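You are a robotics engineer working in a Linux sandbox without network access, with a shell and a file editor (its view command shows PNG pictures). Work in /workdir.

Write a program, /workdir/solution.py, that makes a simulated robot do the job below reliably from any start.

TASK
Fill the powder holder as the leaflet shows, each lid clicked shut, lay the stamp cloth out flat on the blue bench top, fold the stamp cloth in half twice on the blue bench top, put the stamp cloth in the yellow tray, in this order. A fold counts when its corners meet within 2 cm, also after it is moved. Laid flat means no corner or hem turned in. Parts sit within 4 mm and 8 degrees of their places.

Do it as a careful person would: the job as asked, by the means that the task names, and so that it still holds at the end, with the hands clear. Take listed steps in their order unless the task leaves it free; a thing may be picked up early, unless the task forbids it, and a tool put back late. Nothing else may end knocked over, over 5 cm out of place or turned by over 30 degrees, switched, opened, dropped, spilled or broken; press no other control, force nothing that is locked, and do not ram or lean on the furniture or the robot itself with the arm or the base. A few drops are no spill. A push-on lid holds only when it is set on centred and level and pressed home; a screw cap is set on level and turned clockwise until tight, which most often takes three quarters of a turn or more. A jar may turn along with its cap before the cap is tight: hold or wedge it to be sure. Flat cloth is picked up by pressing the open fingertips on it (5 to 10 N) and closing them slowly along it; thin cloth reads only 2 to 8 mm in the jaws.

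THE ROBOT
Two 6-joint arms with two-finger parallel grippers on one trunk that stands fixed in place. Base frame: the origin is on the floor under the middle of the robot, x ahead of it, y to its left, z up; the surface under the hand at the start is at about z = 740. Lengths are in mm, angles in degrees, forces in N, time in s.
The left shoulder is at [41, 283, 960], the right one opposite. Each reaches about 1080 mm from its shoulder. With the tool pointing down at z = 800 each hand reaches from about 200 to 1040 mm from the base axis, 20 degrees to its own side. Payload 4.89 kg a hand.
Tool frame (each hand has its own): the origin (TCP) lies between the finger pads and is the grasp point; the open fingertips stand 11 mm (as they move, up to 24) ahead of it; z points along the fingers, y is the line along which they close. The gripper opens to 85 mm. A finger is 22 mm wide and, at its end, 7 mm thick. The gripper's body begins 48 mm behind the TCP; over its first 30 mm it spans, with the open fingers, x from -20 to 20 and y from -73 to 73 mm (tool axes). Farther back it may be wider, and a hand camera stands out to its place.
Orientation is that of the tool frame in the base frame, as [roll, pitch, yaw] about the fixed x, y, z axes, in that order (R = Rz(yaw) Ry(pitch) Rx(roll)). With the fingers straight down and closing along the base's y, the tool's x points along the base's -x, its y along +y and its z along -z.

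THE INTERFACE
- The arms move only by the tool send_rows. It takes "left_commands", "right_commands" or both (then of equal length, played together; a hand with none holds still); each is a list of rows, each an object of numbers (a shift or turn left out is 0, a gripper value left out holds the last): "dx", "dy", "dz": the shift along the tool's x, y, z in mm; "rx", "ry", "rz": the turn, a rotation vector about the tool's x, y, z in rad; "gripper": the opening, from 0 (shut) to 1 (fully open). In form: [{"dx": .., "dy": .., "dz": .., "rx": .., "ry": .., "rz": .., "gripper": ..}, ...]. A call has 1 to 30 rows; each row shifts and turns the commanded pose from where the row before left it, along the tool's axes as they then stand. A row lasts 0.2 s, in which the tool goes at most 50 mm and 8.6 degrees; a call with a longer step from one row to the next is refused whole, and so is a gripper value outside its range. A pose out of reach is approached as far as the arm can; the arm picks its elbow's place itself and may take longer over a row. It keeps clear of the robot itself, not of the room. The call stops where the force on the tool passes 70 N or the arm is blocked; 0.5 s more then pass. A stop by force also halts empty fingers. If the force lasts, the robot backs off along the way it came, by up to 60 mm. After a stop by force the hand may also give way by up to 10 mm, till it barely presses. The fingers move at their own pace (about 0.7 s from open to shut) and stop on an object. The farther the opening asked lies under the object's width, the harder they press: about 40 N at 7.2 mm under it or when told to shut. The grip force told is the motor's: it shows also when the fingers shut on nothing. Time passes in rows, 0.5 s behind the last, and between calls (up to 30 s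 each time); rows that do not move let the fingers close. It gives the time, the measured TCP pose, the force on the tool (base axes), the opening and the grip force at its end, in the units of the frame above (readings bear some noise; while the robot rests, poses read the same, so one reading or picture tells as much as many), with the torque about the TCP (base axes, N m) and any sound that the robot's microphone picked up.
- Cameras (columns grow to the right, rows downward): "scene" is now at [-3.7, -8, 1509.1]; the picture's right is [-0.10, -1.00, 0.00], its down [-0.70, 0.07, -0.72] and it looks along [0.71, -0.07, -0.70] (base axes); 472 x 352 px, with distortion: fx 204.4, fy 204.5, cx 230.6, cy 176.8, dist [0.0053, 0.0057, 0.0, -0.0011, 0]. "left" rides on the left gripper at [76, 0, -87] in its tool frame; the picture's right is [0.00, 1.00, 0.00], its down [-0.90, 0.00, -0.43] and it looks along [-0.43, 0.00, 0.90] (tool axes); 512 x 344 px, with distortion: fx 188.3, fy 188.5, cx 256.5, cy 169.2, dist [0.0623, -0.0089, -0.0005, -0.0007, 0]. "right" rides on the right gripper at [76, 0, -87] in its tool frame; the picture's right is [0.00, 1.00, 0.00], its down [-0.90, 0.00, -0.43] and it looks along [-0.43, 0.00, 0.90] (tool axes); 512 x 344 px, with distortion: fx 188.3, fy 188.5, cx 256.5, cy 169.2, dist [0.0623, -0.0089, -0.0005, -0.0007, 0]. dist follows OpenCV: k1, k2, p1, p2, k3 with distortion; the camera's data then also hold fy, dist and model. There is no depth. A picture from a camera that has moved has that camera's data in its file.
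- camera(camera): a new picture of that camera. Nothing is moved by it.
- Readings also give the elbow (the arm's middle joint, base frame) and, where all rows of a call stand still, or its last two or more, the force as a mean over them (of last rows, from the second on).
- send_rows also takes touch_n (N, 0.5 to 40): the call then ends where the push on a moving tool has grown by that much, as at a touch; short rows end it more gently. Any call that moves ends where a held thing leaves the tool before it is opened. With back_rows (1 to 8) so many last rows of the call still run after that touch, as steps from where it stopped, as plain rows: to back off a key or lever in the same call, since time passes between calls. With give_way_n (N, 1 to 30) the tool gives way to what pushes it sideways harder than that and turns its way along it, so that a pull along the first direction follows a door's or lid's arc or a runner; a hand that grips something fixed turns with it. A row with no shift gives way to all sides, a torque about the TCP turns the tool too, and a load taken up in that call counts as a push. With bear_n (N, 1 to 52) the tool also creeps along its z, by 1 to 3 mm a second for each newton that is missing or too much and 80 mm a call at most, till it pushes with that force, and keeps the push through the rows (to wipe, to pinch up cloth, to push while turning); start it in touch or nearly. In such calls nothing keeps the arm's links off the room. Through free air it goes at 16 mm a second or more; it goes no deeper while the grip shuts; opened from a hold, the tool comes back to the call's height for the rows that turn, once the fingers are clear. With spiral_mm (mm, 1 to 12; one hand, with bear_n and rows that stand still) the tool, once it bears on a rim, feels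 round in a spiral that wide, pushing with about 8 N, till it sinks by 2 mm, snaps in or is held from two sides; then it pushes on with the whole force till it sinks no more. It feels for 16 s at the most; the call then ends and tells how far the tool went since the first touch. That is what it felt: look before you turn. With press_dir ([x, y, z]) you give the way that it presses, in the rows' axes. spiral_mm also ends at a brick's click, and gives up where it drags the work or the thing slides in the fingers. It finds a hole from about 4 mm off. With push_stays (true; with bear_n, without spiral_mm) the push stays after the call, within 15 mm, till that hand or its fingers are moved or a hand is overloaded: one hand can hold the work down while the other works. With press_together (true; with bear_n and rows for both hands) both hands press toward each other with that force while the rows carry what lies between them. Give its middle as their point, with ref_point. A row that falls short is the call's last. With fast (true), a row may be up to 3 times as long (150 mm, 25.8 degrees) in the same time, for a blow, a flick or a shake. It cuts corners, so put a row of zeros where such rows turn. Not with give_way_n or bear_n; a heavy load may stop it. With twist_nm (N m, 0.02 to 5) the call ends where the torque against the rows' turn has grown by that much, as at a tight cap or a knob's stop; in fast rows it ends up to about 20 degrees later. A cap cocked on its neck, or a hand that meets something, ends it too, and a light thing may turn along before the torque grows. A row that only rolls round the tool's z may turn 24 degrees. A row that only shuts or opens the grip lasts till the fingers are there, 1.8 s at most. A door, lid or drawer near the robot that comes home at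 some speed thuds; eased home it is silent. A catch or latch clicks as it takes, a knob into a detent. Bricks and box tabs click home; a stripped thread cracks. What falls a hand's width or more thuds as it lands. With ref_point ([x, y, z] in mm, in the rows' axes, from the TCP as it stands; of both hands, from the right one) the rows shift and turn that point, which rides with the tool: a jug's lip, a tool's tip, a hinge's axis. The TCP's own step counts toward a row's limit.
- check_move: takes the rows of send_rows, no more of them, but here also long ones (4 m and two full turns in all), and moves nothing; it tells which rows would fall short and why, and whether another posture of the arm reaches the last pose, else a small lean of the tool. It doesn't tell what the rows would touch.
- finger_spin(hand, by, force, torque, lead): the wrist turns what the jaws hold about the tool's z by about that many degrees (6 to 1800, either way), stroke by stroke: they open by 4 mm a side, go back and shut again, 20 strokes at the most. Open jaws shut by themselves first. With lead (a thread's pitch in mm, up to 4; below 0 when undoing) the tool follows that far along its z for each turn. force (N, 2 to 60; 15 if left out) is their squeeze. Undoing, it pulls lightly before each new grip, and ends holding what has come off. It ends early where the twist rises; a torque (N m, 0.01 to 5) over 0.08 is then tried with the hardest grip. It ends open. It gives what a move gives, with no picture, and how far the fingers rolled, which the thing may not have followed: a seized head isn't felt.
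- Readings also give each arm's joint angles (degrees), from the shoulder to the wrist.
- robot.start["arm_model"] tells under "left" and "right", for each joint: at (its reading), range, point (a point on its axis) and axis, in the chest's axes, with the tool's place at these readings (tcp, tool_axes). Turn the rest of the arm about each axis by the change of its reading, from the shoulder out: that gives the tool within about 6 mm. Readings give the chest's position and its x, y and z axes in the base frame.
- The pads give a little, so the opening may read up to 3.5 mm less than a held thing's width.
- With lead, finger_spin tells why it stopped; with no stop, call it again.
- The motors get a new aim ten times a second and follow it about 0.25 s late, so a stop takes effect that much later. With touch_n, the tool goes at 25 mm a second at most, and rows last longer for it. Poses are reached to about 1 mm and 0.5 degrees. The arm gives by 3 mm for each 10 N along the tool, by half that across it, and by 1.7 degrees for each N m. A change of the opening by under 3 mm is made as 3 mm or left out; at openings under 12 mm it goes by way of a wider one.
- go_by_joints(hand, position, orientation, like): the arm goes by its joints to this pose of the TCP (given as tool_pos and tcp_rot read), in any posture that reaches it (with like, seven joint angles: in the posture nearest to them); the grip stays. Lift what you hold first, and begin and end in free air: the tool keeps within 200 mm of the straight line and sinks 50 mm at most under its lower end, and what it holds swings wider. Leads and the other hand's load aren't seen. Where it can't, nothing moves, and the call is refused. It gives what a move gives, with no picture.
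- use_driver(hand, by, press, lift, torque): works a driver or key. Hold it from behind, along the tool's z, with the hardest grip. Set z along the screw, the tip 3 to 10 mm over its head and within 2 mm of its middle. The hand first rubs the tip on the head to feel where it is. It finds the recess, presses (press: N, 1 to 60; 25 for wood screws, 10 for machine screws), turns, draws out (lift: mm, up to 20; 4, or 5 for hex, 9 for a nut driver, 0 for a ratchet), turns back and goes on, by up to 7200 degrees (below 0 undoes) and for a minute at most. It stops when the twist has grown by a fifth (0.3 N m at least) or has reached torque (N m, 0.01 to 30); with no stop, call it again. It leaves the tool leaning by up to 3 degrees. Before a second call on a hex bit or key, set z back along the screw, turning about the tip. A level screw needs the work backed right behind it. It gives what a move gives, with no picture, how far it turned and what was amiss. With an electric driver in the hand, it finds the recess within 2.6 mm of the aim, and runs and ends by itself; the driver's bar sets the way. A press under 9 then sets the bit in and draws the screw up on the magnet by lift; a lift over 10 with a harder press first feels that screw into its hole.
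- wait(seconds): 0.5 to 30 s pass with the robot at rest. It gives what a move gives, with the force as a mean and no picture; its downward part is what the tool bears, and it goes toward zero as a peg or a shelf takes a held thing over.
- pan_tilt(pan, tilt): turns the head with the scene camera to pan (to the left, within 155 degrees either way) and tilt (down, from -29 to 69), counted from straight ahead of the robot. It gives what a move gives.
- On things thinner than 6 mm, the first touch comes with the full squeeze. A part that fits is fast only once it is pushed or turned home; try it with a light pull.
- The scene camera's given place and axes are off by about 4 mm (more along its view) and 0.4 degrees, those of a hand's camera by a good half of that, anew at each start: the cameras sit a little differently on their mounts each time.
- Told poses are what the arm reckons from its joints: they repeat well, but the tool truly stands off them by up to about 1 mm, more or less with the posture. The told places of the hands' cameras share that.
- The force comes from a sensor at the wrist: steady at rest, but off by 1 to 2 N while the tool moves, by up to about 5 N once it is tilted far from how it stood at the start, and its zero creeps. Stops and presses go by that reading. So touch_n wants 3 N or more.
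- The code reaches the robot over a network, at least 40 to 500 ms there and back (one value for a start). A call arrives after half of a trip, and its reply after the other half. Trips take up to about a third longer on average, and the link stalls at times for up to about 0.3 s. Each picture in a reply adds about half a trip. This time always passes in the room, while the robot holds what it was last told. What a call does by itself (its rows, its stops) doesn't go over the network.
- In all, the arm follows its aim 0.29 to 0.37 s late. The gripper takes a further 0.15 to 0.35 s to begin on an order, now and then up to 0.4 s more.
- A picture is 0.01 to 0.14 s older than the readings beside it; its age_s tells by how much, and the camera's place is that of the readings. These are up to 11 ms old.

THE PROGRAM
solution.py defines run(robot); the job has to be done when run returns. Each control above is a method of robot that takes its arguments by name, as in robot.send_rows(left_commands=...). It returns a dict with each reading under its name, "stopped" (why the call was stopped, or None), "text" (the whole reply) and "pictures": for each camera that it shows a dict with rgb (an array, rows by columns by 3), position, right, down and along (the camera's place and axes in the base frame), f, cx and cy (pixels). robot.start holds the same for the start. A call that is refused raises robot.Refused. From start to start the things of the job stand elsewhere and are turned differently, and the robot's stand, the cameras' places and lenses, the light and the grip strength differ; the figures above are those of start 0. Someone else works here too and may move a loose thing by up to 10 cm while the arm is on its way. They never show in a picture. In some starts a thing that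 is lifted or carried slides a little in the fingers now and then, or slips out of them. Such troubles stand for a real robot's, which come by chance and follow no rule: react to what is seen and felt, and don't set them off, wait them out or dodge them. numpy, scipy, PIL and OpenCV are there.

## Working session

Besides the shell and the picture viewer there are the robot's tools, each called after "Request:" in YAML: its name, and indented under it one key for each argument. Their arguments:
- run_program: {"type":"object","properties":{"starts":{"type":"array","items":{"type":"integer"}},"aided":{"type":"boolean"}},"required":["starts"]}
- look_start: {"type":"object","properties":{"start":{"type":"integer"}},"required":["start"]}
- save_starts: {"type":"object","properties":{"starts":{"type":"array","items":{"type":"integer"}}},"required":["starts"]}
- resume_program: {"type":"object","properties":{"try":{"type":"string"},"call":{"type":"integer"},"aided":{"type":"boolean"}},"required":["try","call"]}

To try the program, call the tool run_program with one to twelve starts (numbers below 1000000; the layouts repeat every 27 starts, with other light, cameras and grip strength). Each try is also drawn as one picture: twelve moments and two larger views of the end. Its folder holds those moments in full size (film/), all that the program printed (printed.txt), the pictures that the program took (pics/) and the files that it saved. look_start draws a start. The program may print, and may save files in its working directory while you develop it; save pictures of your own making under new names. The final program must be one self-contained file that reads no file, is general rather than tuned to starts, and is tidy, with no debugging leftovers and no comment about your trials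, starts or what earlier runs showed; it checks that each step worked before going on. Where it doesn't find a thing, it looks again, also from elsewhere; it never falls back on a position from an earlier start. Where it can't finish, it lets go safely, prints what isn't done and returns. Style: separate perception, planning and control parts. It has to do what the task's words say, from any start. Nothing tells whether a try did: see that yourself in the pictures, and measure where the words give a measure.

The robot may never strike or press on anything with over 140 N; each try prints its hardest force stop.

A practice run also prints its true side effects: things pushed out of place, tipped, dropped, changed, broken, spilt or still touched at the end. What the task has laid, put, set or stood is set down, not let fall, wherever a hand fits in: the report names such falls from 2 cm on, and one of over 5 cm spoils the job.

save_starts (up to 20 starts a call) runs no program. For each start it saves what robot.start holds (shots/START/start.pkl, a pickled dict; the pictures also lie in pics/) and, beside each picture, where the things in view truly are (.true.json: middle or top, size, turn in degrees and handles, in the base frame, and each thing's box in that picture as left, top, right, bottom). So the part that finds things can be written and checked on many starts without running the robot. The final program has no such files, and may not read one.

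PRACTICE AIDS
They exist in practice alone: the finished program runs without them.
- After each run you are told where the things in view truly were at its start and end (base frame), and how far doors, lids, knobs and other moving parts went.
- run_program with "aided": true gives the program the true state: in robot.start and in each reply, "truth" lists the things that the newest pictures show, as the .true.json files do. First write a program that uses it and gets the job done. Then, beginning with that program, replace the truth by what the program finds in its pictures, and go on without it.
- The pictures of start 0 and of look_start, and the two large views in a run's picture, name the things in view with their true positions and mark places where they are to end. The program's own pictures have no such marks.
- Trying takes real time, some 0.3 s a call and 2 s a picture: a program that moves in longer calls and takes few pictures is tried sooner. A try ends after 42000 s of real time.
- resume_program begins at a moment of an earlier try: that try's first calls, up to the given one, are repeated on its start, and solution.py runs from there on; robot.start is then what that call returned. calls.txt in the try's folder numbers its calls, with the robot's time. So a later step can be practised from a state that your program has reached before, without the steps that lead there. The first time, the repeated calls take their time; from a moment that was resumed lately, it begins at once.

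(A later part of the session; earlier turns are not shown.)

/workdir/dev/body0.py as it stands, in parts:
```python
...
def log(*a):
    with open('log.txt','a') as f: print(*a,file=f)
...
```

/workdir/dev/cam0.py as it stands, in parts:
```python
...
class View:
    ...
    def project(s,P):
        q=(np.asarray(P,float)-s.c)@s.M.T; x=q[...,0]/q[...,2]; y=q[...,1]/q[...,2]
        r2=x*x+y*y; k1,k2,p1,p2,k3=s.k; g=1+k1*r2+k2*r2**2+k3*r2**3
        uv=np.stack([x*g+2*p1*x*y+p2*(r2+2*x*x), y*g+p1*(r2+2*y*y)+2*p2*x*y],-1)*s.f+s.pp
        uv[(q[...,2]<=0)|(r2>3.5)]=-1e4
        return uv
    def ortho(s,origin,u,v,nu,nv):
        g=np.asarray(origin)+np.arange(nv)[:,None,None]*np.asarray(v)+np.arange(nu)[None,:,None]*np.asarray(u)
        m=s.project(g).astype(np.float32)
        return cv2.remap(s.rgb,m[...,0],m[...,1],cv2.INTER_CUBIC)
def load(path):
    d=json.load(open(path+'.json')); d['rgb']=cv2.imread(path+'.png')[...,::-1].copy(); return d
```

```bash
cd /workdir && cat dev/cam0.py && ls dev tmp runs && cat dev/e6.py
```

```text
import json, numpy as np, cv2
class View:
    def __init__(s, d):
        s.rgb=d['rgb']; s.c=np.array(d['position'],float)
        M=np.array([d['right'],d['down'],d['along']],float); u,_,vt=np.linalg.svd(M); s.M=u@vt
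        s.f=np.array([d['f'],d.get('fy',d['f'])]); s.pp=np.array([d['cx'],d['cy']]); s.k=np.array(d['dist'],float)
    def project(s,P):
        q=(np.asarray(P,float)-s.c)@s.M.T; x=q[...,0]/q[...,2]; y=q[...,1]/q[...,2]
        r2=x*x+y*y; k1,k2,p1,p2,k3=s.k; g=1+k1*r2+k2*r2**2+k3*r2**3
        uv=np.stack([x*g+2*p1*x*y+p2*(r2+2*x*x), y*g+p1*(r2+2*y*y)+2*p2*x*y],-1)*s.f+s.pp
        uv[(q[...,2]<=0)|(r2>3.5)]=-1e4
        return uv
    def ortho(s,origin,u,v,nu,nv):
        g=np.asarray(origin)+np.arange(nv)[:,None,None]*np.asarray(v)+np.arange(nu)[None,:,None]*np.asarray(u)
        m=s.project(g).astype(np.float32)
        return cv2.remap(s.rgb,m[...,0],m[...,1],cv2.INTER_CUBIC)
def load(path):
    d=json.load(open(path+'.json')); d['rgb']=cv2.imread(path+'.png')[...,::-1].copy(); return d
dev:
base0.py
body0.py
bot1.py
cam0.py
e1.py
e2.py
e3.py
e4.py
e5.py
e6.py
kin.py

runs:
003_start0
004_start0
005_start11
005_start15
006_start12
006_start14
006_start15
006_start18
007_start16
007_start25
008_start111
008_start114
008_start119
008_start123
008_start126
008_start133
008_start134
008_start144
008_start147
008_start155
008_start163
008_start170

tmp:
a.png
b.png
mont.py
topview.py
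truth.py
import pickle
def run(robot):
    b = Body(robot); b.shots=[]
    T = {t['name']: t for t in robot.start['truth']}
    for x,y,lean in ((700,400,0),(690,140,0),(800,140,15)):
        b.go({h:[x,SIDE[h]*y,1030,0,lean,0] for h in HANDS},step=60,swing=15)
        for h in HANDS: b.shot(h,'survey'); T.update({t['name']:t for t in b.shots[-1]['state']['truth']})
    c=T['stamp cloth']['centre']
    b.go({'left':[700,400,1000,0,0,0],'right':[c[0]+20,c[1],1030,0,0,0]},step=60,swing=15); b.shot('right','cloth')
    b.go({'right':[c[0]+50,c[1],900,0,0,0]},step=60,swing=15); b.shot('right','cloth')
    b.go({'right':[650,-400,1000,0,0,0]},step=60,swing=15)
    H=T['powder holder']; hc=np.array(H['centre'][:2]); u=heading(H['yaw'])
    todo=[(n,at_height(T[n]['centre'],T[n]['foot_top_z'][1])) for n in T if 'jar' in n or 'dabber' in n or 'brush' in n]
    rng=np.random.default_rng(int(hc[0])); keep=[t for t in todo if 'jar' not in t[0] or 'white' in t[0] or rng.random()<.4]
    keep.sort(key=lambda t:-t[1][1])
    keep+= [(f'hole{k}',at_height(hc+u*d+left_of(u)*6,758)) for k,d in ((0,-130),(3,44),(5,137))]
    for n,p in keep:
        D=150 if 'jar' in n or n[:4]=='hole' and n!='hole5' else 200
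        loc=np.array([76,0,-87.])+D*np.array([-.16,0,1.03])
        for h in HANDS:
            opts=[pose_with(loc,p,yaw,lean) for lean in ((0,-15,-25,-32) if p[0]<850 and rng.random()<.5 else (-25,-32)) for yaw in (200,215,185,170,150,135)]
            opts=[o for o in opts if within_reach(h,o,10) and arm_posture(h,o)[1]*SIDE[h]<0]
            if opts: break
        else: continue
        o=opts[0]; cur=b.pose(h)
        if h=='right' and b.pose('left')[1]<350: b.go({'left':[650,400,1000,*b.pose('left')[3:]]},step=60,swing=15)
        if h=='left' and b.pose('right')[1]>-350: b.go({'right':[650,-400,1000,*b.pose('right')[3:]]},step=60,swing=15)
        if abs(unwound(h,o)[3]-cur[3])>70: b.go({h:[720,SIDE[h]*330,930,o[3],0,0]},step=60,swing=20); cur=b.pose(h)
        z=max(o[2],cur[2],865)
        b.go({h:[[*cur[:2],z,*cur[3:]],[*o[:2],z,*o[3:]],o if o[2]>845 else [*o[:2],845,*o[3:]]]},step=45); b.shot(h,n)
    pickle.dump(dict(shots=b.shots,truth=T,start=robot.start),open('data.pkl','wb'))
    log(b.state['clock'],time.time()-T0)
```

View /workdir/start0/pics/000_scene.png

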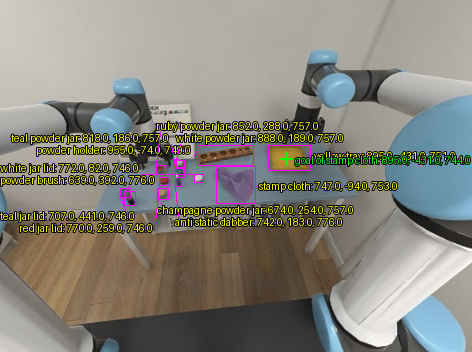

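```bash
cd /workdir && cat tmp/mont.py && python3 - <<'E'
import pickle,glob,numpy as np
for f in sorted(glob.glob('runs/008_start*/data.pkl')):
    d=pickle.load(open(f,'rb'))
    print(f,[ (s['tag'][:9],s['cam'][0]) for s in d['shots']][6:])
d=pickle.load(open('runs/008_start111/data.pkl','rb'))
for k,v in d['truth'].items(): print(k,v)
E
ls runs/008_start111/pics | head -50
```

```text
import sys, cv2, numpy as np
def mont(files, out, cols, scale=1.0, crop=None):
    ims=[]
    for f in files:
        im=cv2.imread(f)
        if crop: im=im[crop[1]:crop[3],crop[0]:crop[2]]
        im=cv2.resize(im,None,fx=scale,fy=scale,interpolation=cv2.INTER_CUBIC if scale>=1 else cv2.INTER_AREA)
        ims.append(im)
    h=max(i.shape[0] for i in ims); w=max(i.shape[1] for i in ims)
    rows=(len(ims)+cols-1)//cols
    M=np.zeros((rows*h,cols*w,3),np.uint8)
    for k,i in enumerate(ims):
        M[k//cols*h:k//cols*h+i.shape[0],k%cols*w:k%cols*w+i.shape[1]]=i
    cv2.imwrite(out,M)
if __name__=='__main__':
    mont(sys.argv[4:],sys.argv[1],int(sys.argv[2]),float(sys.argv[3]))
runs/008_start111/data.pkl [('cloth', 'r'), ('cloth', 'r'), ('white pow', 'l'), ('powder br', 'l'), ('anti stat', 'l'), ('white jar', 'l'), ('hole0', 'l'), ('hole3', 'r'), ('hole5', 'r')]
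runs/008_start114/data.pkl [('cloth', 'r'), ('cloth', 'r'), ('white jar', 'l'), ('anti stat', 'l'), ('powder br', 'l'), ('white pow', 'l'), ('hole0', 'l'), ('hole3', 'r'), ('hole5', 'r')]
runs/008_start119/data.pkl [('cloth', 'r'), ('cloth', 'r'), ('teal powd', 'l'), ('red jar l', 'l'), ('white pow', 'l'), ('ruby powd', 'l'), ('white jar', 'l'), ('powder br', 'l'), ('anti stat', 'l'), ('champagne', 'l'), ('hole3', 'l'), ('hole5', 'l')]
runs/008_start123/data.pkl [('cloth', 'r'), ('cloth', 'r'), ('teal powd', 'l'), ('white pow', 'l'), ('red jar l', 'l'), ('powder br', 'l'), ('white jar', 'l'), ('champagne', 'l'), ('anti stat', 'l'), ('hole0', 'r'), ('hole3', 'r'), ('hole5', 'r')]
runs/008_start126/data.pkl [('cloth', 'r'), ('cloth', 'r'), ('teal jar ', 'l'), ('white pow', 'l'), ('powder br', 'l'), ('teal powd', 'l'), ('anti stat', 'l'), ('white jar', 'l'), ('red jar l', 'l'), ('hole0', 'l'), ('hole3', 'l'), ('hole5', 'r')]
runs/008_start133/data.pkl [('cloth', 'r'), ('cloth', 'r'), ('ruby powd', 'l'), ('champagne', 'l'), ('white pow', 'l'), ('white jar', 'l'), ('anti stat', 'l'), ('powder br', 'l'), ('hole0', 'l'), ('hole3', 'l'), ('hole5', 'l')]
runs/008_start134/data.pkl [('cloth', 'r'), ('cloth', 'r'), ('anti stat', 'l'), ('powder br', 'l'), ('teal powd', 'l'), ('gold jar ', 'l'), ('white jar', 'l'), ('champagne', 'l'), ('white pow', 'l'), ('hole0', 'r'), ('hole3', 'l'), ('hole5', 'l')]
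runs/008_start144/data.pkl [('cloth', 'r'), ('cloth', 'r'), ('ruby powd', 'l'), ('white pow', 'l'), ('anti stat', 'l'), ('powder br', 'l'), ('gold jar ', 'l'), ('white jar', 'l'), ('hole0', 'l'), ('hole3', 'r'), ('hole5', 'r')]
runs/008_start147/data.pkl [('cloth', 'r'), ('cloth', 'r'), ('white jar', 'l'), ('teal jar ', 'l'), ('powder br', 'l'), ('white pow', 'l'), ('champagne', 'l'), ('anti stat', 'l'), ('teal powd', 'l'), ('hole0', 'r'), ('hole3', 'r'), ('hole5', 'l')]
runs/008_start155/data.pkl [('cloth', 'r'), ('cloth', 'r'), ('white jar', 'l'), ('powder br', 'l'), ('gold jar ', 'l'), ('anti stat', 'l'), ('teal jar ', 'l'), ('white pow', 'l'), ('hole0', 'r'), ('hole3', 'l'), ('hole5', 'l')]
runs/008_start163/data.pkl [('cloth', 'r'), ('cloth', 'r'), ('anti stat', 'l'), ('teal jar ', 'l'), ('white jar', 'l'), ('white pow', 'l'), ('powder br', 'l'), ('hole0', 'l'), ('hole3', 'l'), ('hole5', 'r')]
runs/008_start170/data.pkl [('cloth', 'r'), ('cloth', 'r'), ('white jar', 'l'), ('white pow', 'l'), ('anti stat', 'l'), ('teal jar ', 'l'), ('ruby powd', 'l'), ('red jar l', 'l'), ('powder br', 'l'), ('gold jar ', 'l'), ('hole0', 'l'), ('hole3', 'l'), ('hole5', 'r')]
powder holder {'name': 'powder holder', 'centre': [988.0, -119.0, 749.0], 'size': [322.0, 74.0, 18.0], 'yaw': -109.0, 'tilt': 0, 'foot_top_z': [740.0, 758.0]}
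champagne powder jar {'name': 'champagne powder jar', 'centre': [879.0, 239.0, 757.0], 'size': [42.0, 42.0, 34.0], 'yaw': 128.0, 'tilt': 0, 'foot_top_z': [740.0, 774.0]}
white powder jar {'name': 'white powder jar', 'centre': [758.0, 338.0, 757.0], 'size': [42.0, 42.0, 34.0], 'yaw': -137.0, 'tilt': 0, 'foot_top_z': [740.0, 774.0]}
teal powder jar {'name': 'teal powder jar', 'centre': [647.0, 134.0, 757.0], 'size': [42.0, 42.0, 34.0], 'yaw': 59.0, 'tilt': 0, 'foot_top_z': [740.0, 774.0]}
ruby powder jar {'name': 'ruby powder jar', 'centre': [745.0, 462.0, 757.0], 'size': [42.0, 42.0, 34.0], 'yaw': 150.0, 'tilt': 0, 'foot_top_z': [740.0, 774.0]}
anti static dabber {'name': 'anti static dabber', 'centre': [818.0, 246.0, 776.0], 'size': [22.0, 22.0, 71.0], 'yaw': -10.0, 'tilt': 0, 'foot_top_z': [740.0, 811.0]}
powder brush {'name': 'powder brush', 'centre': [890.0, 327.0, 776.0], 'size': [30.0, 30.0, 72.0], 'yaw': -151.0, 'tilt': 0, 'foot_top_z': [740.0, 812.0]}
gold jar lid {'name': 'gold jar lid', 'centre': [666.0, 384.0, 746.0], 'size': [44.0, 44.0, 13.0], 'yaw': -114.0, 'tilt': 0, 'foot_top_z': [740.0, 753.0]}
white jar lid {'name': 'white jar lid', 'centre': [777.0, 105.0, 746.0], 'size': [44.0, 44.0, 13.0], 'yaw': 163.0, 'tilt': 0, 'foot_top_z': [740.0, 753.0]}
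teal jar lid {'name': 'teal jar lid', 'centre': [674.0, 243.0, 746.0], 'size': [44.0, 44.0, 13.0], 'yaw': 117.0, 'tilt': 0, 'foot_top_z': [740.0, 753.0]}
red jar lid {'name': 'red jar lid', 'centre': [746.0, 202.0, 746.0], 'size': [44.0, 44.0, 13.0], 'yaw': -180.0, 'tilt': 0, 'foot_top_z': [740.0, 753.0]}
stamp cloth {'name': 'stamp cloth', 'centre': [724.0, -159.0, 755.0], 'corners': [[732.0, -82.0, 742.0], [588.0, -231.0, 756.0], [791.0, -271.0, 746.0], [821.0, -93.0, 747.0]], 'top_z': 784.0, 'own_corners': [[732.0, -82.0, 742.0], [814.0, -104.0, 741.0], [791.0, -271.0, 746.0], [588.0, -231.0, 756.0]], 'lies_open': 0.38}
blue bench top {'name': 'blue bench top', 'top': [869.0, -75.0, 740.0], 'size': [1240.0, 538.0], 'yaw': -90.0}
cloth tray {'name': 'cloth tray', 'top': [786.0, -443.0, 744.0], 'size': [194.0, 204.0], 'yaw': -94.0}
yellow tray {'name': 'yellow tray', 'centre': [786.0, -443.0, 751.0], 'size': [200.0, 210.0, 22.0], 'yaw': -94.0, 'tilt': 0, 'foot_top_z': [740.0, 762.0]}
powder leaflet {'name': 'powder leaflet', 'centre': [1036.0, 312.0, 873.0], 'size': [420.0, 193.0, 265.0], 'yaw': -89.0, 'tilt': 0, 'foot_top_z': [740.0, 1005.0]}
000_left.json
000_left.png
000_right.json
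000_right.png
000_scene.json
000_scene.png
002_left.json
002_left.png
003_right.json
003_right.png
005_left.json
005_left.png
006_right.json
006_right.png
008_left.json
008_left.png
009_right.json
009_right.png
012_right.json
012_right.png
014_right.json
014_right.png
019_left.json
019_left.png
022_left.json
022_left.png
024_left.json
024_left.png
026_left.json
026_left.png
029_left.json
029_left.png
034_right.json
034_right.png
037_right.json
037_right.png
```

```bash
cd /workdir && p=runs/008_start111/pics && python3 tmp/mont.py tmp/a.png 3 1 $p/002_left.png $p/005_left.png $p/008_left.png $p/003_right.png $p/006_right.png $p/009_right.png $p/012_right.png $p/014_right.png $p/019_left.png $p/022_left.png $p/024_left.png $p/026_left.png $p/029_left.png $p/034_right.png $p/037_right.png
```

```text
(no output)
```

View /workdir/tmp/a.png

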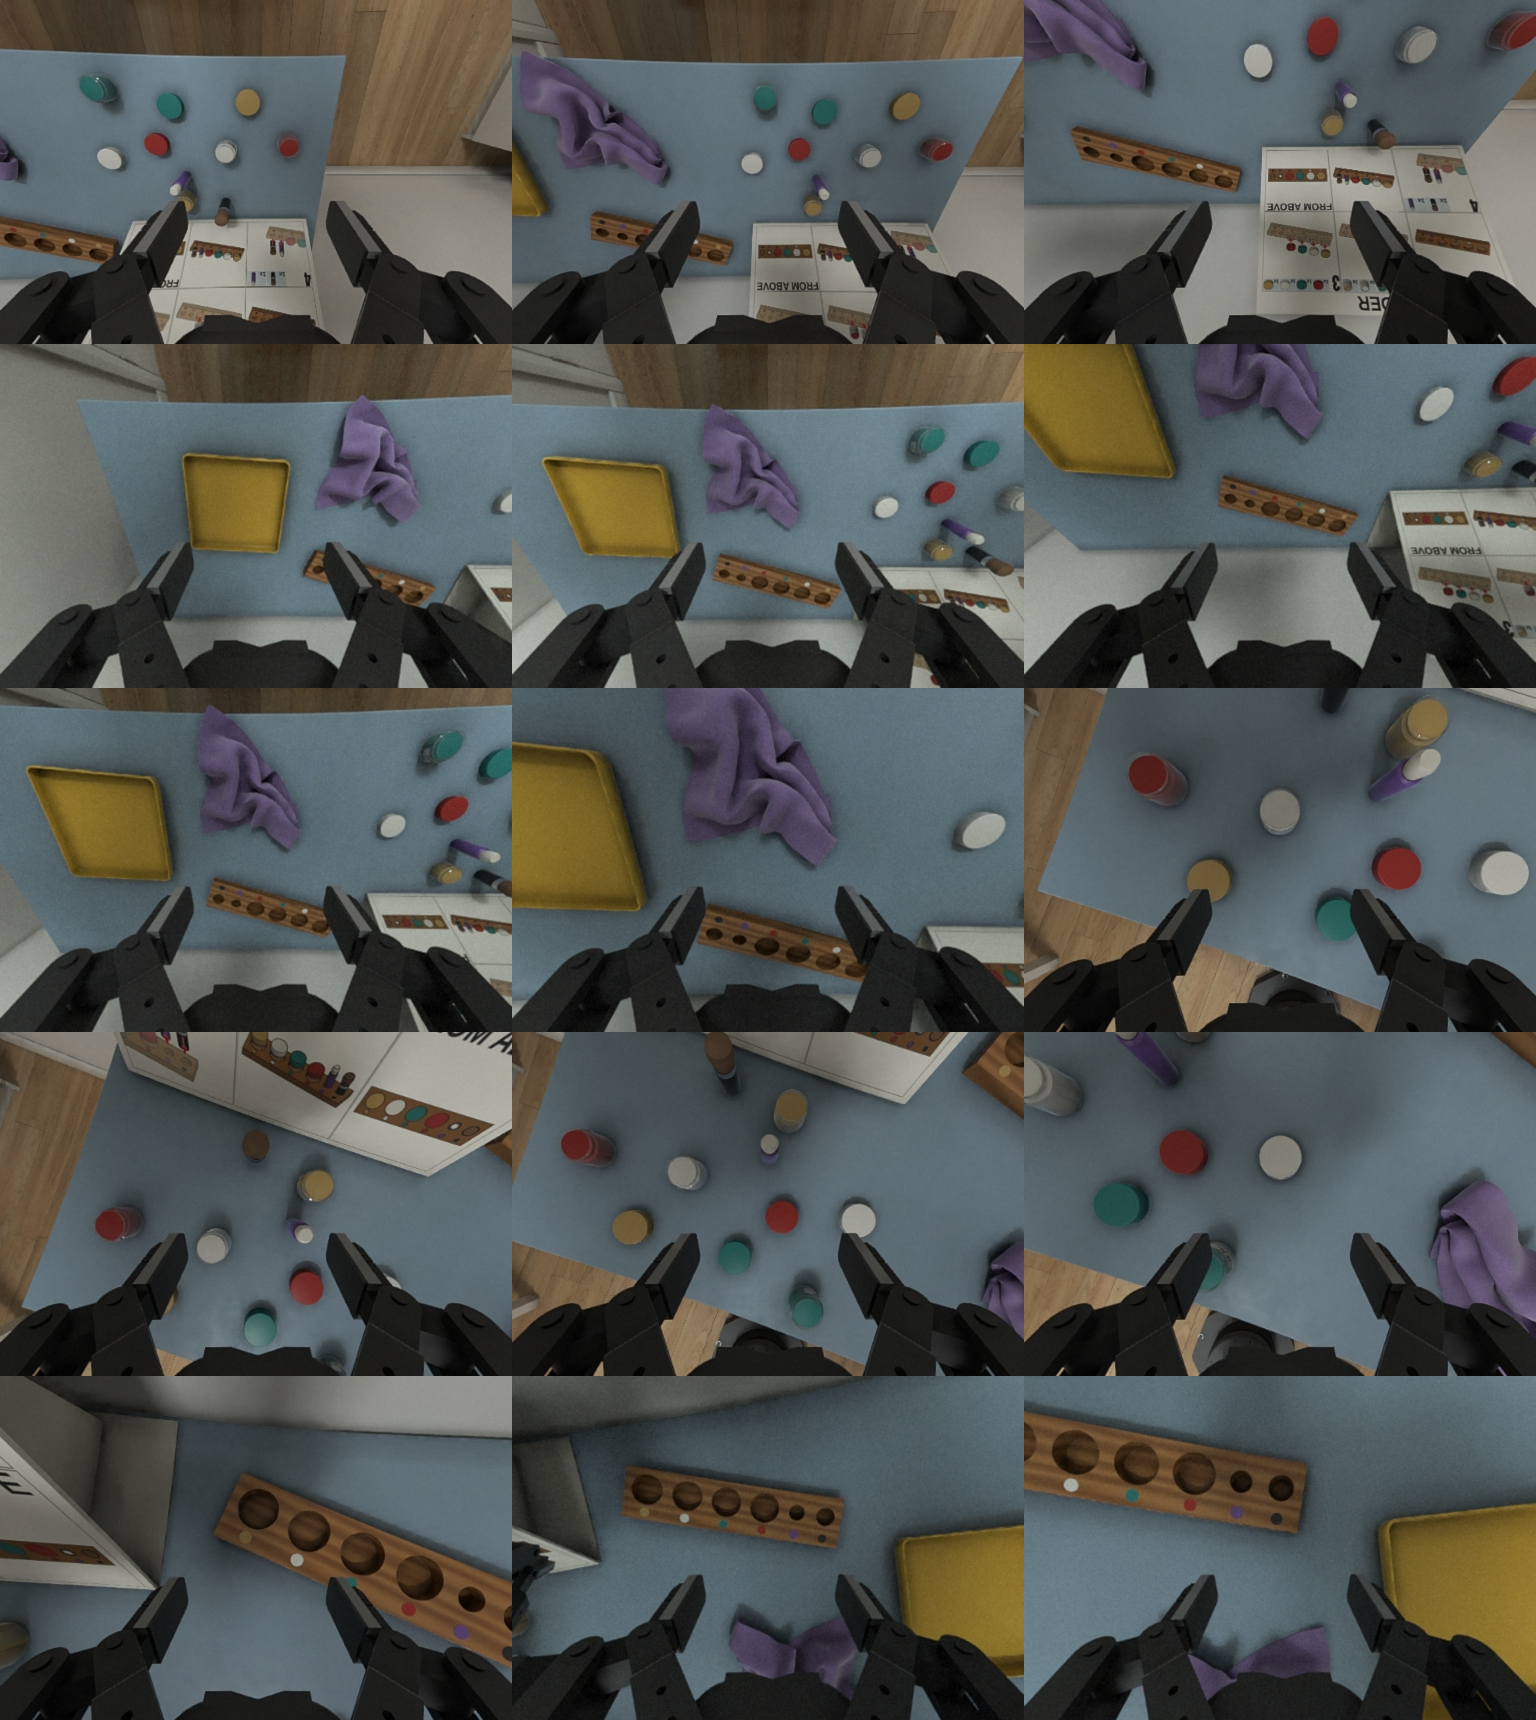

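```bash
cd /workdir && grep -l cloth dev/*.py; cat dev/e4.py; cat runs/006_start12/log.txt | cut -c1-260 | head -40; cat runs/006_start12/calls.txt | cut -c1-200
```

```text
dev/e1.py
dev/e2.py
dev/e6.py
def cl(b,tag):
    t=[t for t in b.last['truth'] if 'corners' in t][0]
    c=np.array(t['own_corners'])
    log('  ',tag,c.astype(int).tolist(),'open',t['lies_open'],'top',t['top_z'],'sides',np.round(np.linalg.norm(c-np.roll(c,-1,0),axis=1)).tolist())
    return c
def run(robot):
    b = Bot(robot)
    T = {t['name']: t for t in robot.start['truth']}
    key=int(T['powder holder']['centre'][0])
    W,ang={1022:(24,0),1042:(24,90),1035:(24,45),951:(16,0)}.get(key,(24,0))
    bench=T['blue bench top']['top']; yc=bench[1]-35; x0=bench[0]-269
    c=cl(b,'start')
    hem=unit((c[3]-c[2])*[1,1,0]); body=np.array([hem[1],-hem[0],0]); hy=np.degrees(np.arctan2(hem[1],hem[0]))-90
    P={'right':c[2]+hem*19+body*19,'left':c[3]-hem*19+body*19}
    # local look of the corners
    yawoff={'right':-ang,'left':ang if ang<90 else -ang}
    Rp={h:tool_frame(hy+yawoff[h]) for h in P}
    zt=740+tip_ahead(W)
    b.move2({h:([P[h][0],P[h][1],830],Rp[h],W) for h in P}); b.rep('hover','left','right'); b.shot('left'); b.shot('right')
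    b.move2({h:([P[h][0],P[h][1],zt+8],Rp[h],W) for h in P},step=25)
    b.move2({h:([P[h][0],P[h][1],zt-2.],Rp[h],W) for h in P},step=4); b.rep('press','left','right')
    b.send({h:[{'gripper':g/85} for g in np.linspace(W-4,0,5)]+[{},{}] for h in P}); b.rep('pinch','left','right')
    b.move2({h:([P[h][0],P[h][1],810],Rp[h],0) for h in P},step=20); b.shot('left'); b.shot('right'); cl(b,'lift')
    S={'left':1,'right':-1}
    b.move2({h:([780,yc+S[h]*95,1060],tool_frame(yawoff[h]),0) for h in P},step=30); b.rep('up','left','right'); cl(b,'up')
    for d in (103,109,115):
        b.move2({h:([780,yc+S[h]*d,1060],tool_frame(yawoff[h]),0) for h in P},step=4); b.rep('stretch','left','right'); cl(b,'st')
        if abs(b.last['left_contact_force'][1])>2: break
    b.shot('scene')
    tilt=turn([0,1,0],-28)
    b.move2({h:([x0+330,yc+S[h]*(d-2),1015],tilt@tool_frame(yawoff[h]),0) for h in P},step=25,hold=3); b.rep('far','left','right'); cl(b,'far')
    b.move2({h:([x0+110,yc+S[h]*(d-2),800],tool_frame(yawoff[h]),0) for h in P},step=25); cl(b,'lay'); b.shot('scene')
    b.move2({h:([x0+45,yc+S[h]*(d-2),770],tool_frame(yawoff[h]),0) for h in P},step=20); cl(b,'drag')
    b.move2({h:([x0+43,yc+S[h]*(d-2),763.5],tool_frame(yawoff[h]),0) for h in P},step=4); b.rep('down','left','right')
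    b.send({h:[{'gripper':g/85} for g in np.linspace(8,W,4)]+[{},{}] for h in P}); b.rep('open','left','right')
    b.move2({h:([x0+43,yc+S[h]*(d-2),830],tool_frame(yawoff[h]),W) for h in P},step=25); cl(b,'end'); b.shot('left'); b.shot('right')
    b.move2({'left':([x0+60,yc+330,960],tool_frame(),85),'right':([x0+150,yc,930],tool_frame(),85)}); b.shot('right'); cl(b,'end')
   start [[744, -26, 741], [809, -65, 741], [793, -212, 741], [618, -136, 741]] open 0.33 top 798.0 sides [76.0, 148.0, 191.0, 167.0]
hover l: t=2.7 real=6 p=[642.7, -126.2, 829.8] rot=[-179.9, 0.0, 156.4] F=[0.1, 0.4, 0.0] w=24.3 g=0.0 stop= {}
hover r: t=2.7 real=6 p=[783.2, -187.1, 829.8] rot=[-179.8, 0.0, 156.5] F=[0.2, 0.3, -0.3] w=23.9 g=0.0 stop= {}
press l: t=5.5 real=28 p=[643.5, -126.5, 765.9] rot=[179.7, 0.2, 156.4] F=[-1.2, 1.2, 6.7] w=24.3 g=0.1 stop= {}
press r: t=5.5 real=28 p=[783.1, -186.9, 765.5] rot=[-179.8, 0.0, 156.5] F=[0.1, 0.6, 1.3] w=23.9 g=0.2 stop= {}
pinch l: t=13.7 real=142 p=[643.4, -126.5, 766.1] rot=[179.6, 0.1, 156.5] F=[-0.8, 1.1, 7.1] w=1.5 g=36.9 stop= {}
pinch r: t=13.7 real=142 p=[782.8, -187.0, 765.8] rot=[-179.8, 0.1, 156.5] F=[0.1, 0.1, 3.0] w=2.1 g=37.6 stop= {}
   lift [[745, -25, 741], [809, -65, 741], [798, -201, 778], [624, -136, 774]] open 0.29 top 795.0 sides [75.0, 141.0, 186.0, 167.0]
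up l: t=18.1 real=192 p=[778.3, -16.6, 1061.7] rot=[179.7, 0.5, 90.1] F=[0.0, -6.4, -0.9] w=1.5 g=36.6 stop= {}
up r: t=18.1 real=192 p=[779.9, -202.0, 1061.4] rot=[179.9, -0.3, 89.9] F=[0.1, 6.7, 0.3] w=2.1 g=36.8 stop= {}
   up [[798, 1, 766], [770, -203, 787], [770, -215, 1032], [765, -50, 986]] open 0.12 top 1048.0 sides [207.0, 245.0, 171.0, 228.0]
stretch l: t=19.4 real=201 p=[779.2, -14.1, 1060.2] rot=[-179.9, 0.7, 89.4] F=[-0.2, -22.9, -0.7] w=1.5 g=37.1 stop= {}
stretch r: t=19.4 real=201 p=[779.1, -206.4, 1060.0] rot=[-180.0, -0.9, 90.0] F=[0.5, 23.5, 0.4] w=2.1 g=37.4 stop= {}
   st [[790, -1, 768], [759, -200, 786], [769, -217, 1032], [774, -45, 983]] open 0.09 top 1046.0 sides [202.0, 247.0, 179.0, 220.0]
far l: t=22.3 real=232 p=[927.9, -11.4, 1014.6] rot=[152.3, 0.4, 89.3] F=[1.3, -29.5, 0.3] w=1.5 g=36.7 stop= {}
far r: t=22.3 real=232 p=[928.9, -206.5, 1015.0] rot=[152.1, -0.5, 91.2] F=[-0.2, 31.7, -0.2] w=2.1 g=36.8 stop= {}
   far [[891, -5, 741], [944, -200, 745], [932, -217, 986], [932, -37, 938]] open 0.14 top 1002.0 sides [202.0, 242.0, 186.0, 204.0]
   lay [[897, -11, 742], [905, -192, 741], [701, -221, 774], [720, -41, 742]] open 0.7 top 786.0 sides [181.0, 209.0, 184.0, 180.0]
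   drag [[876, -17, 741], [879, -219, 741], [634, -244, 741], [627, -2, 742]] open 0.84 top 762.0 sides [202.0, 246.0, 242.0, 249.0]
down l: t=28.8 real=297 p=[642.6, -9.2, 765.2] rot=[179.9, 0.0, 89.9] F=[0.7, 1.5, 3.5] w=0.0 g=29.8 stop= {}
down r: t=28.8 real=297 p=[643.4, -211.0, 766.9] rot=[179.6, 0.2, 89.8] F=[0.8, -1.8, 7.7] w=2.1 g=36.8 stop= {}
open l: t=31.9 real=321 p=[642.7, -9.6, 765.1] rot=[179.8, 0.4, 89.8] F=[-0.4, 1.0, 3.6] w=24.3 g=0.0 stop= {}
open r: t=31.9 real=321 p=[643.8, -210.8, 767.2] rot=[179.6, 0.1, 89.8] F=[0.3, 0.0, 0.3] w=23.9 g=0.1 stop= {}
   end [[876, -17, 741], [873, -221, 741], [619, -233, 741], [625, -2, 741]] open 0.85 top 763.0 sides [204.0, 254.0, 231.0, 251.0]
   end [[876, -17, 741], [873, -221, 741], [619, -233, 741], [625, -2, 741]] open 0.85 top 763.0 sides [204.0, 254.0, 231.0, 251.0]
1 2.7 s send_rows
2 2.7 s camera
3 2.8 s camera
4 4.2 s send_rows
5 5.5 s send_rows
6 13.7 s send_rows
7 15.0 s send_rows
8 15.0 s camera
9 15.1 s camera
10 18.1 s send_rows
11 19.4 s send_rows
12 19.5 s camera
13 22.3 s send_rows
14 25.6 s send_rows
15 25.7 s camera
16 27.1 s send_rows
17 28.8 s send_rows
18 31.9 s send_rows
19 33.5 s send_rows
20 33.6 s camera
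21 33.7 s camera
22 36.9 s send_rows
23 37.0 s camera
```

```bash
cd /workdir && cat > tmp/c1.py <<'E'
import pickle,glob,numpy as np,cv2,sys
sys.path.insert(0,'dev')
from cam0 import *
ims=[]
for f in sorted(glob.glob('runs/008_start*/data.pkl')):
    d=pickle.load(open(f,'rb'))
    s=[s for s in d['shots'] if s['tag']=='cloth'][0]
    t=[t for t in s['state']['truth'] if t['name']=='stamp cloth'][0]
    v=View(s['pic']); c=t['centre']
    im=v.ortho([c[0]+190,c[1]+190,744],[0,-1,0],[-1,0,0],380,380)
    im=np.clip(im*1.3,0,255).astype(np.uint8)
    for k,p in enumerate(t['own_corners']):
        q=(int(c[1]+190-p[1]),int(c[0]+190-p[0]))
        cv2.circle(im,q,3,(255,255,0),-1); cv2.putText(im,f'{k}:{p[2]-740:.0f}',(q[0]+5,q[1]),0,.45,(255,255,0),1)
    cv2.putText(im,f[14:17]+f' {c[0]:.0f},{c[1]:.0f}',(5,15),0,.5,(255,255,255),1)
    ims.append(im)
M=np.vstack([np.hstack(ims[i:i+4]) for i in (0,4,8)])
cv2.imwrite('tmp/a.png',M[...,::-1])
E
python3 tmp/c1.py
```

```text
(no output)
```

View /workdir/tmp/a.png

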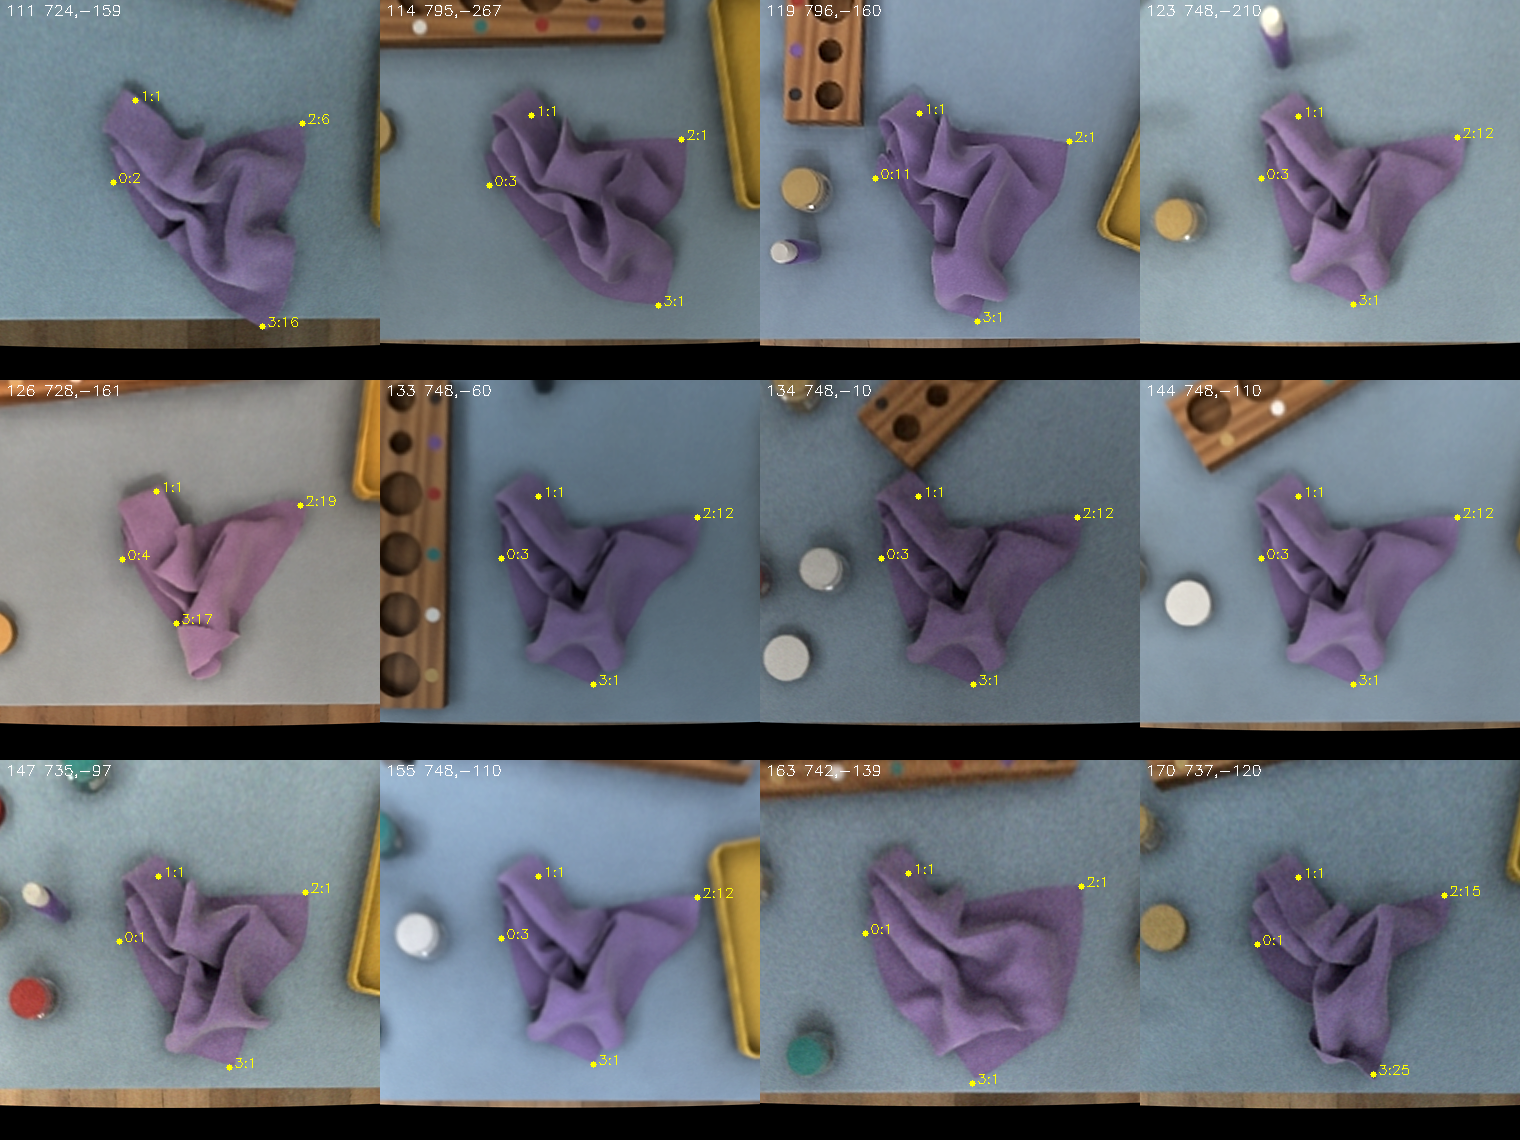

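```bash
cd /workdir && cat > tmp/c2.py <<'E'
import pickle,glob,numpy as np,cv2,sys,collections
sys.path.insert(0,'dev')
from cam0 import *
S=collections.defaultdict(list)
def feat(rgb):
    L=np.log(rgb.astype(np.float32)+6); return np.stack([L[...,0]-L[...,1],L[...,2]-L[...,1],L.mean(-1)],-1)
def samp(v,F,P):
    m=v.project(P); ok=(m[:,0]>3)&(m[:,0]<508)&(m[:,1]>3)&(m[:,1]<190)
    if ok.mean()<.7: return None
    m=m[ok].round().astype(int); return F[m[:,1],m[:,0]]
rng=np.random.default_rng(0)
for f in sorted(glob.glob('runs/008_start*/data.pkl')):
    d=pickle.load(open(f,'rb')); T=d['truth']; row=[]
    for s in d['shots']:
        v=View(s['pic']); F=feat(cv2.GaussianBlur(v.rgb,(0,0),.7))
        b=T['blue bench top']['top']
        P=np.c_[rng.uniform(b[0]-260,b[0]+150,6000),rng.uniform(b[1]-600,b[1]+600,6000),np.full(6000,740)]
        m=v.project(P); ok=(m[:,0]>3)&(m[:,0]<508)&(m[:,1]>3)&(m[:,1]<190); m=m[ok].round().astype(int)
        if len(m)<100: continue
        X=F[m[:,1],m[:,0]]; c=np.median(X,0)
        for r in (.2,.1,.06): c=np.median(X[np.linalg.norm(X[:,:2]-c[:2],axis=1)<r],0) if (np.linalg.norm(X[:,:2]-c[:2],axis=1)<r).any() else c
        if s['cam']=='left': row.append(c)
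        F=F-c
        S['bench'].append(X[np.linalg.norm(X[:,:2]-c[:2],axis=1)<.15][:20]-c)
        cur={t['name']:t for t in s['state']['truth']}
        def disc(c,z,r):
            a=rng.uniform(0,6.28,40); q=r*np.sqrt(rng.uniform(0,1,40)); return np.c_[c[0]+q*np.cos(a),c[1]+q*np.sin(a),np.full(40,z)]
        def add(n,P):
            x=samp(v,F,P)
            if x is not None: S[n].append(np.median(x,0)[None])
        for n,t in cur.items():
            if 'jar' in n: add(n,disc(t['centre'],t['foot_top_z'][1]-1,10))
            if 'dabber' in n: add('dab top',disc(t['centre'],809,4))
            if 'brush' in n: add('brush top',disc(t['centre'],808,6))
            if n=='yellow tray': add(n,disc(t['centre'],744,60))
            if n=='stamp cloth':
                x=samp(v,F,disc(t['centre'],755,35))
                if x is not None: S[n].append(x)
            if n=='powder holder':
                a=np.radians(t['yaw']); u=np.array([np.cos(a),np.sin(a)]); w=np.array([-u[1],u[0]]); c0=np.array(t['centre'][:2])
                for k,uu in enumerate((-130,-72,-14,44,94,137)):
                    if s['tag']!='survey': add(f'dot{k}',disc(c0+u*uu-w*27,758,3))
                    add('hole',disc(c0+u*uu+w*6,758,8))
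                    add('wood',disc(c0+u*(uu-22)-w*24,758,5))
            if n=='powder leaflet': add(n,disc(np.array(t['centre'])+[-96+15,0,0],770,8))
        add('floor',disc([b[0]-400,b[1]+rng.uniform(-400,400)],740,60))
    print(f[14:17],np.round(np.median(row,0),2),'spread',np.round(np.ptp(row,axis=0),2))
for n in sorted(S):
    X=np.vstack(S[n]); q=np.percentile(X,[3,50,97],axis=0)
    print(f'{n:22s}{len(X):5d}',' | '.join(' '.join(f'{x:5.2f}' for x in q[:,k]) for k in range(3)))
E
python3 tmp/c2.py
```

```text
111 [-0.13  0.06  4.59] spread [0.16 0.16 0.27]
114 [-0.16  0.07  4.94] spread [0.02 0.01 0.07]
119 [-0.08  0.07  5.  ] spread [0.01 0.01 0.17]
123 [-0.12  0.06  5.08] spread [0.01 0.01 0.23]
126 [-0.08  0.03  4.69] spread [0.47 0.49 0.64]
133 [-0.14  0.11  4.66] spread [0.01 0.01 0.21]
134 [-0.13  0.09  5.  ] spread [0.01 0.01 0.21]
144 [-0.12  0.05  4.81] spread [0.02 0.01 0.27]
147 [-0.09  0.02  4.85] spread [0.01 0.01 0.13]
155 [-0.13  0.12  4.97] spread [0.15 0.15 0.91]
163 [-0.12  0.08  4.7 ] spread [0.01 0.02 0.27]
170 [-0.11  0.07  4.89] spread [0.47 0.48 0.69]
bench                  4120 -0.02  0.00  0.05 | -0.04 -0.00  0.02 | -0.46 -0.01  0.21
brush top                61  0.34  0.36  0.37 | -0.32 -0.31 -0.27 | -0.58 -0.44 -0.25
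champagne powder jar     83  0.26  0.29  0.31 | -0.53 -0.51 -0.44 | -0.24 -0.05  0.13
dab top                  59  0.11  0.14  0.17 | -0.16 -0.14 -0.12 |  0.18  0.35  0.50
dot0                     32  0.12  0.31  0.44 | -0.54 -0.50 -0.34 | -0.41 -0.06  0.34
dot1                     35 -0.25  0.15  0.36 | -0.32 -0.12  0.28 | -0.36  0.40  0.69
dot2                     37 -0.91 -0.45  0.42 | -0.45 -0.13  0.35 | -0.56 -0.33  0.07
dot3                     37  0.35  0.94  1.06 | -0.42 -0.19  0.29 | -0.66 -0.49 -0.06
dot4                     37 -0.05  0.39  0.42 | -0.19  0.37  0.85 | -0.38 -0.21  0.19
dot5                     32 -0.17  0.18  0.37 | -0.33 -0.11  0.25 | -1.04 -0.88 -0.39
gold jar lid             76  0.24  0.29  0.32 | -0.55 -0.51 -0.33 | -0.13  0.01  0.22
hole                    360  0.02  0.48  0.57 | -0.70 -0.53 -0.01 | -1.53 -0.83 -0.39
powder leaflet           36  0.13  0.14  0.15 | -0.14 -0.13 -0.12 |  0.19  0.38  0.52
red jar lid             100  0.65  1.05  1.15 | -0.17 -0.14 -0.10 | -0.67 -0.52 -0.06
ruby powder jar          70  0.80  1.01  1.10 | -0.15 -0.13 -0.10 | -0.74 -0.50 -0.30
stamp cloth            3811  0.23  0.28  0.33 |  0.12  0.21  0.29 | -1.29 -0.34 -0.00
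teal jar lid             84 -0.73 -0.53 -0.25 | -0.12 -0.11 -0.10 | -0.52 -0.34  0.02
teal powder jar          63 -0.65 -0.54 -0.41 | -0.12 -0.11 -0.10 | -0.51 -0.37 -0.21
white jar lid            87  0.12  0.13  0.15 | -0.13 -0.11 -0.10 |  0.29  0.41  0.58
white powder jar         85  0.12  0.13  0.14 | -0.13 -0.11 -0.10 |  0.25  0.37  0.52
wood                    334 -0.00  0.46  0.49 | -0.54 -0.48  0.00 | -0.54 -0.31  0.13
yellow tray              44 -0.09  0.35  0.36 | -1.00 -0.97 -0.51 | -0.27 -0.16  0.07
```

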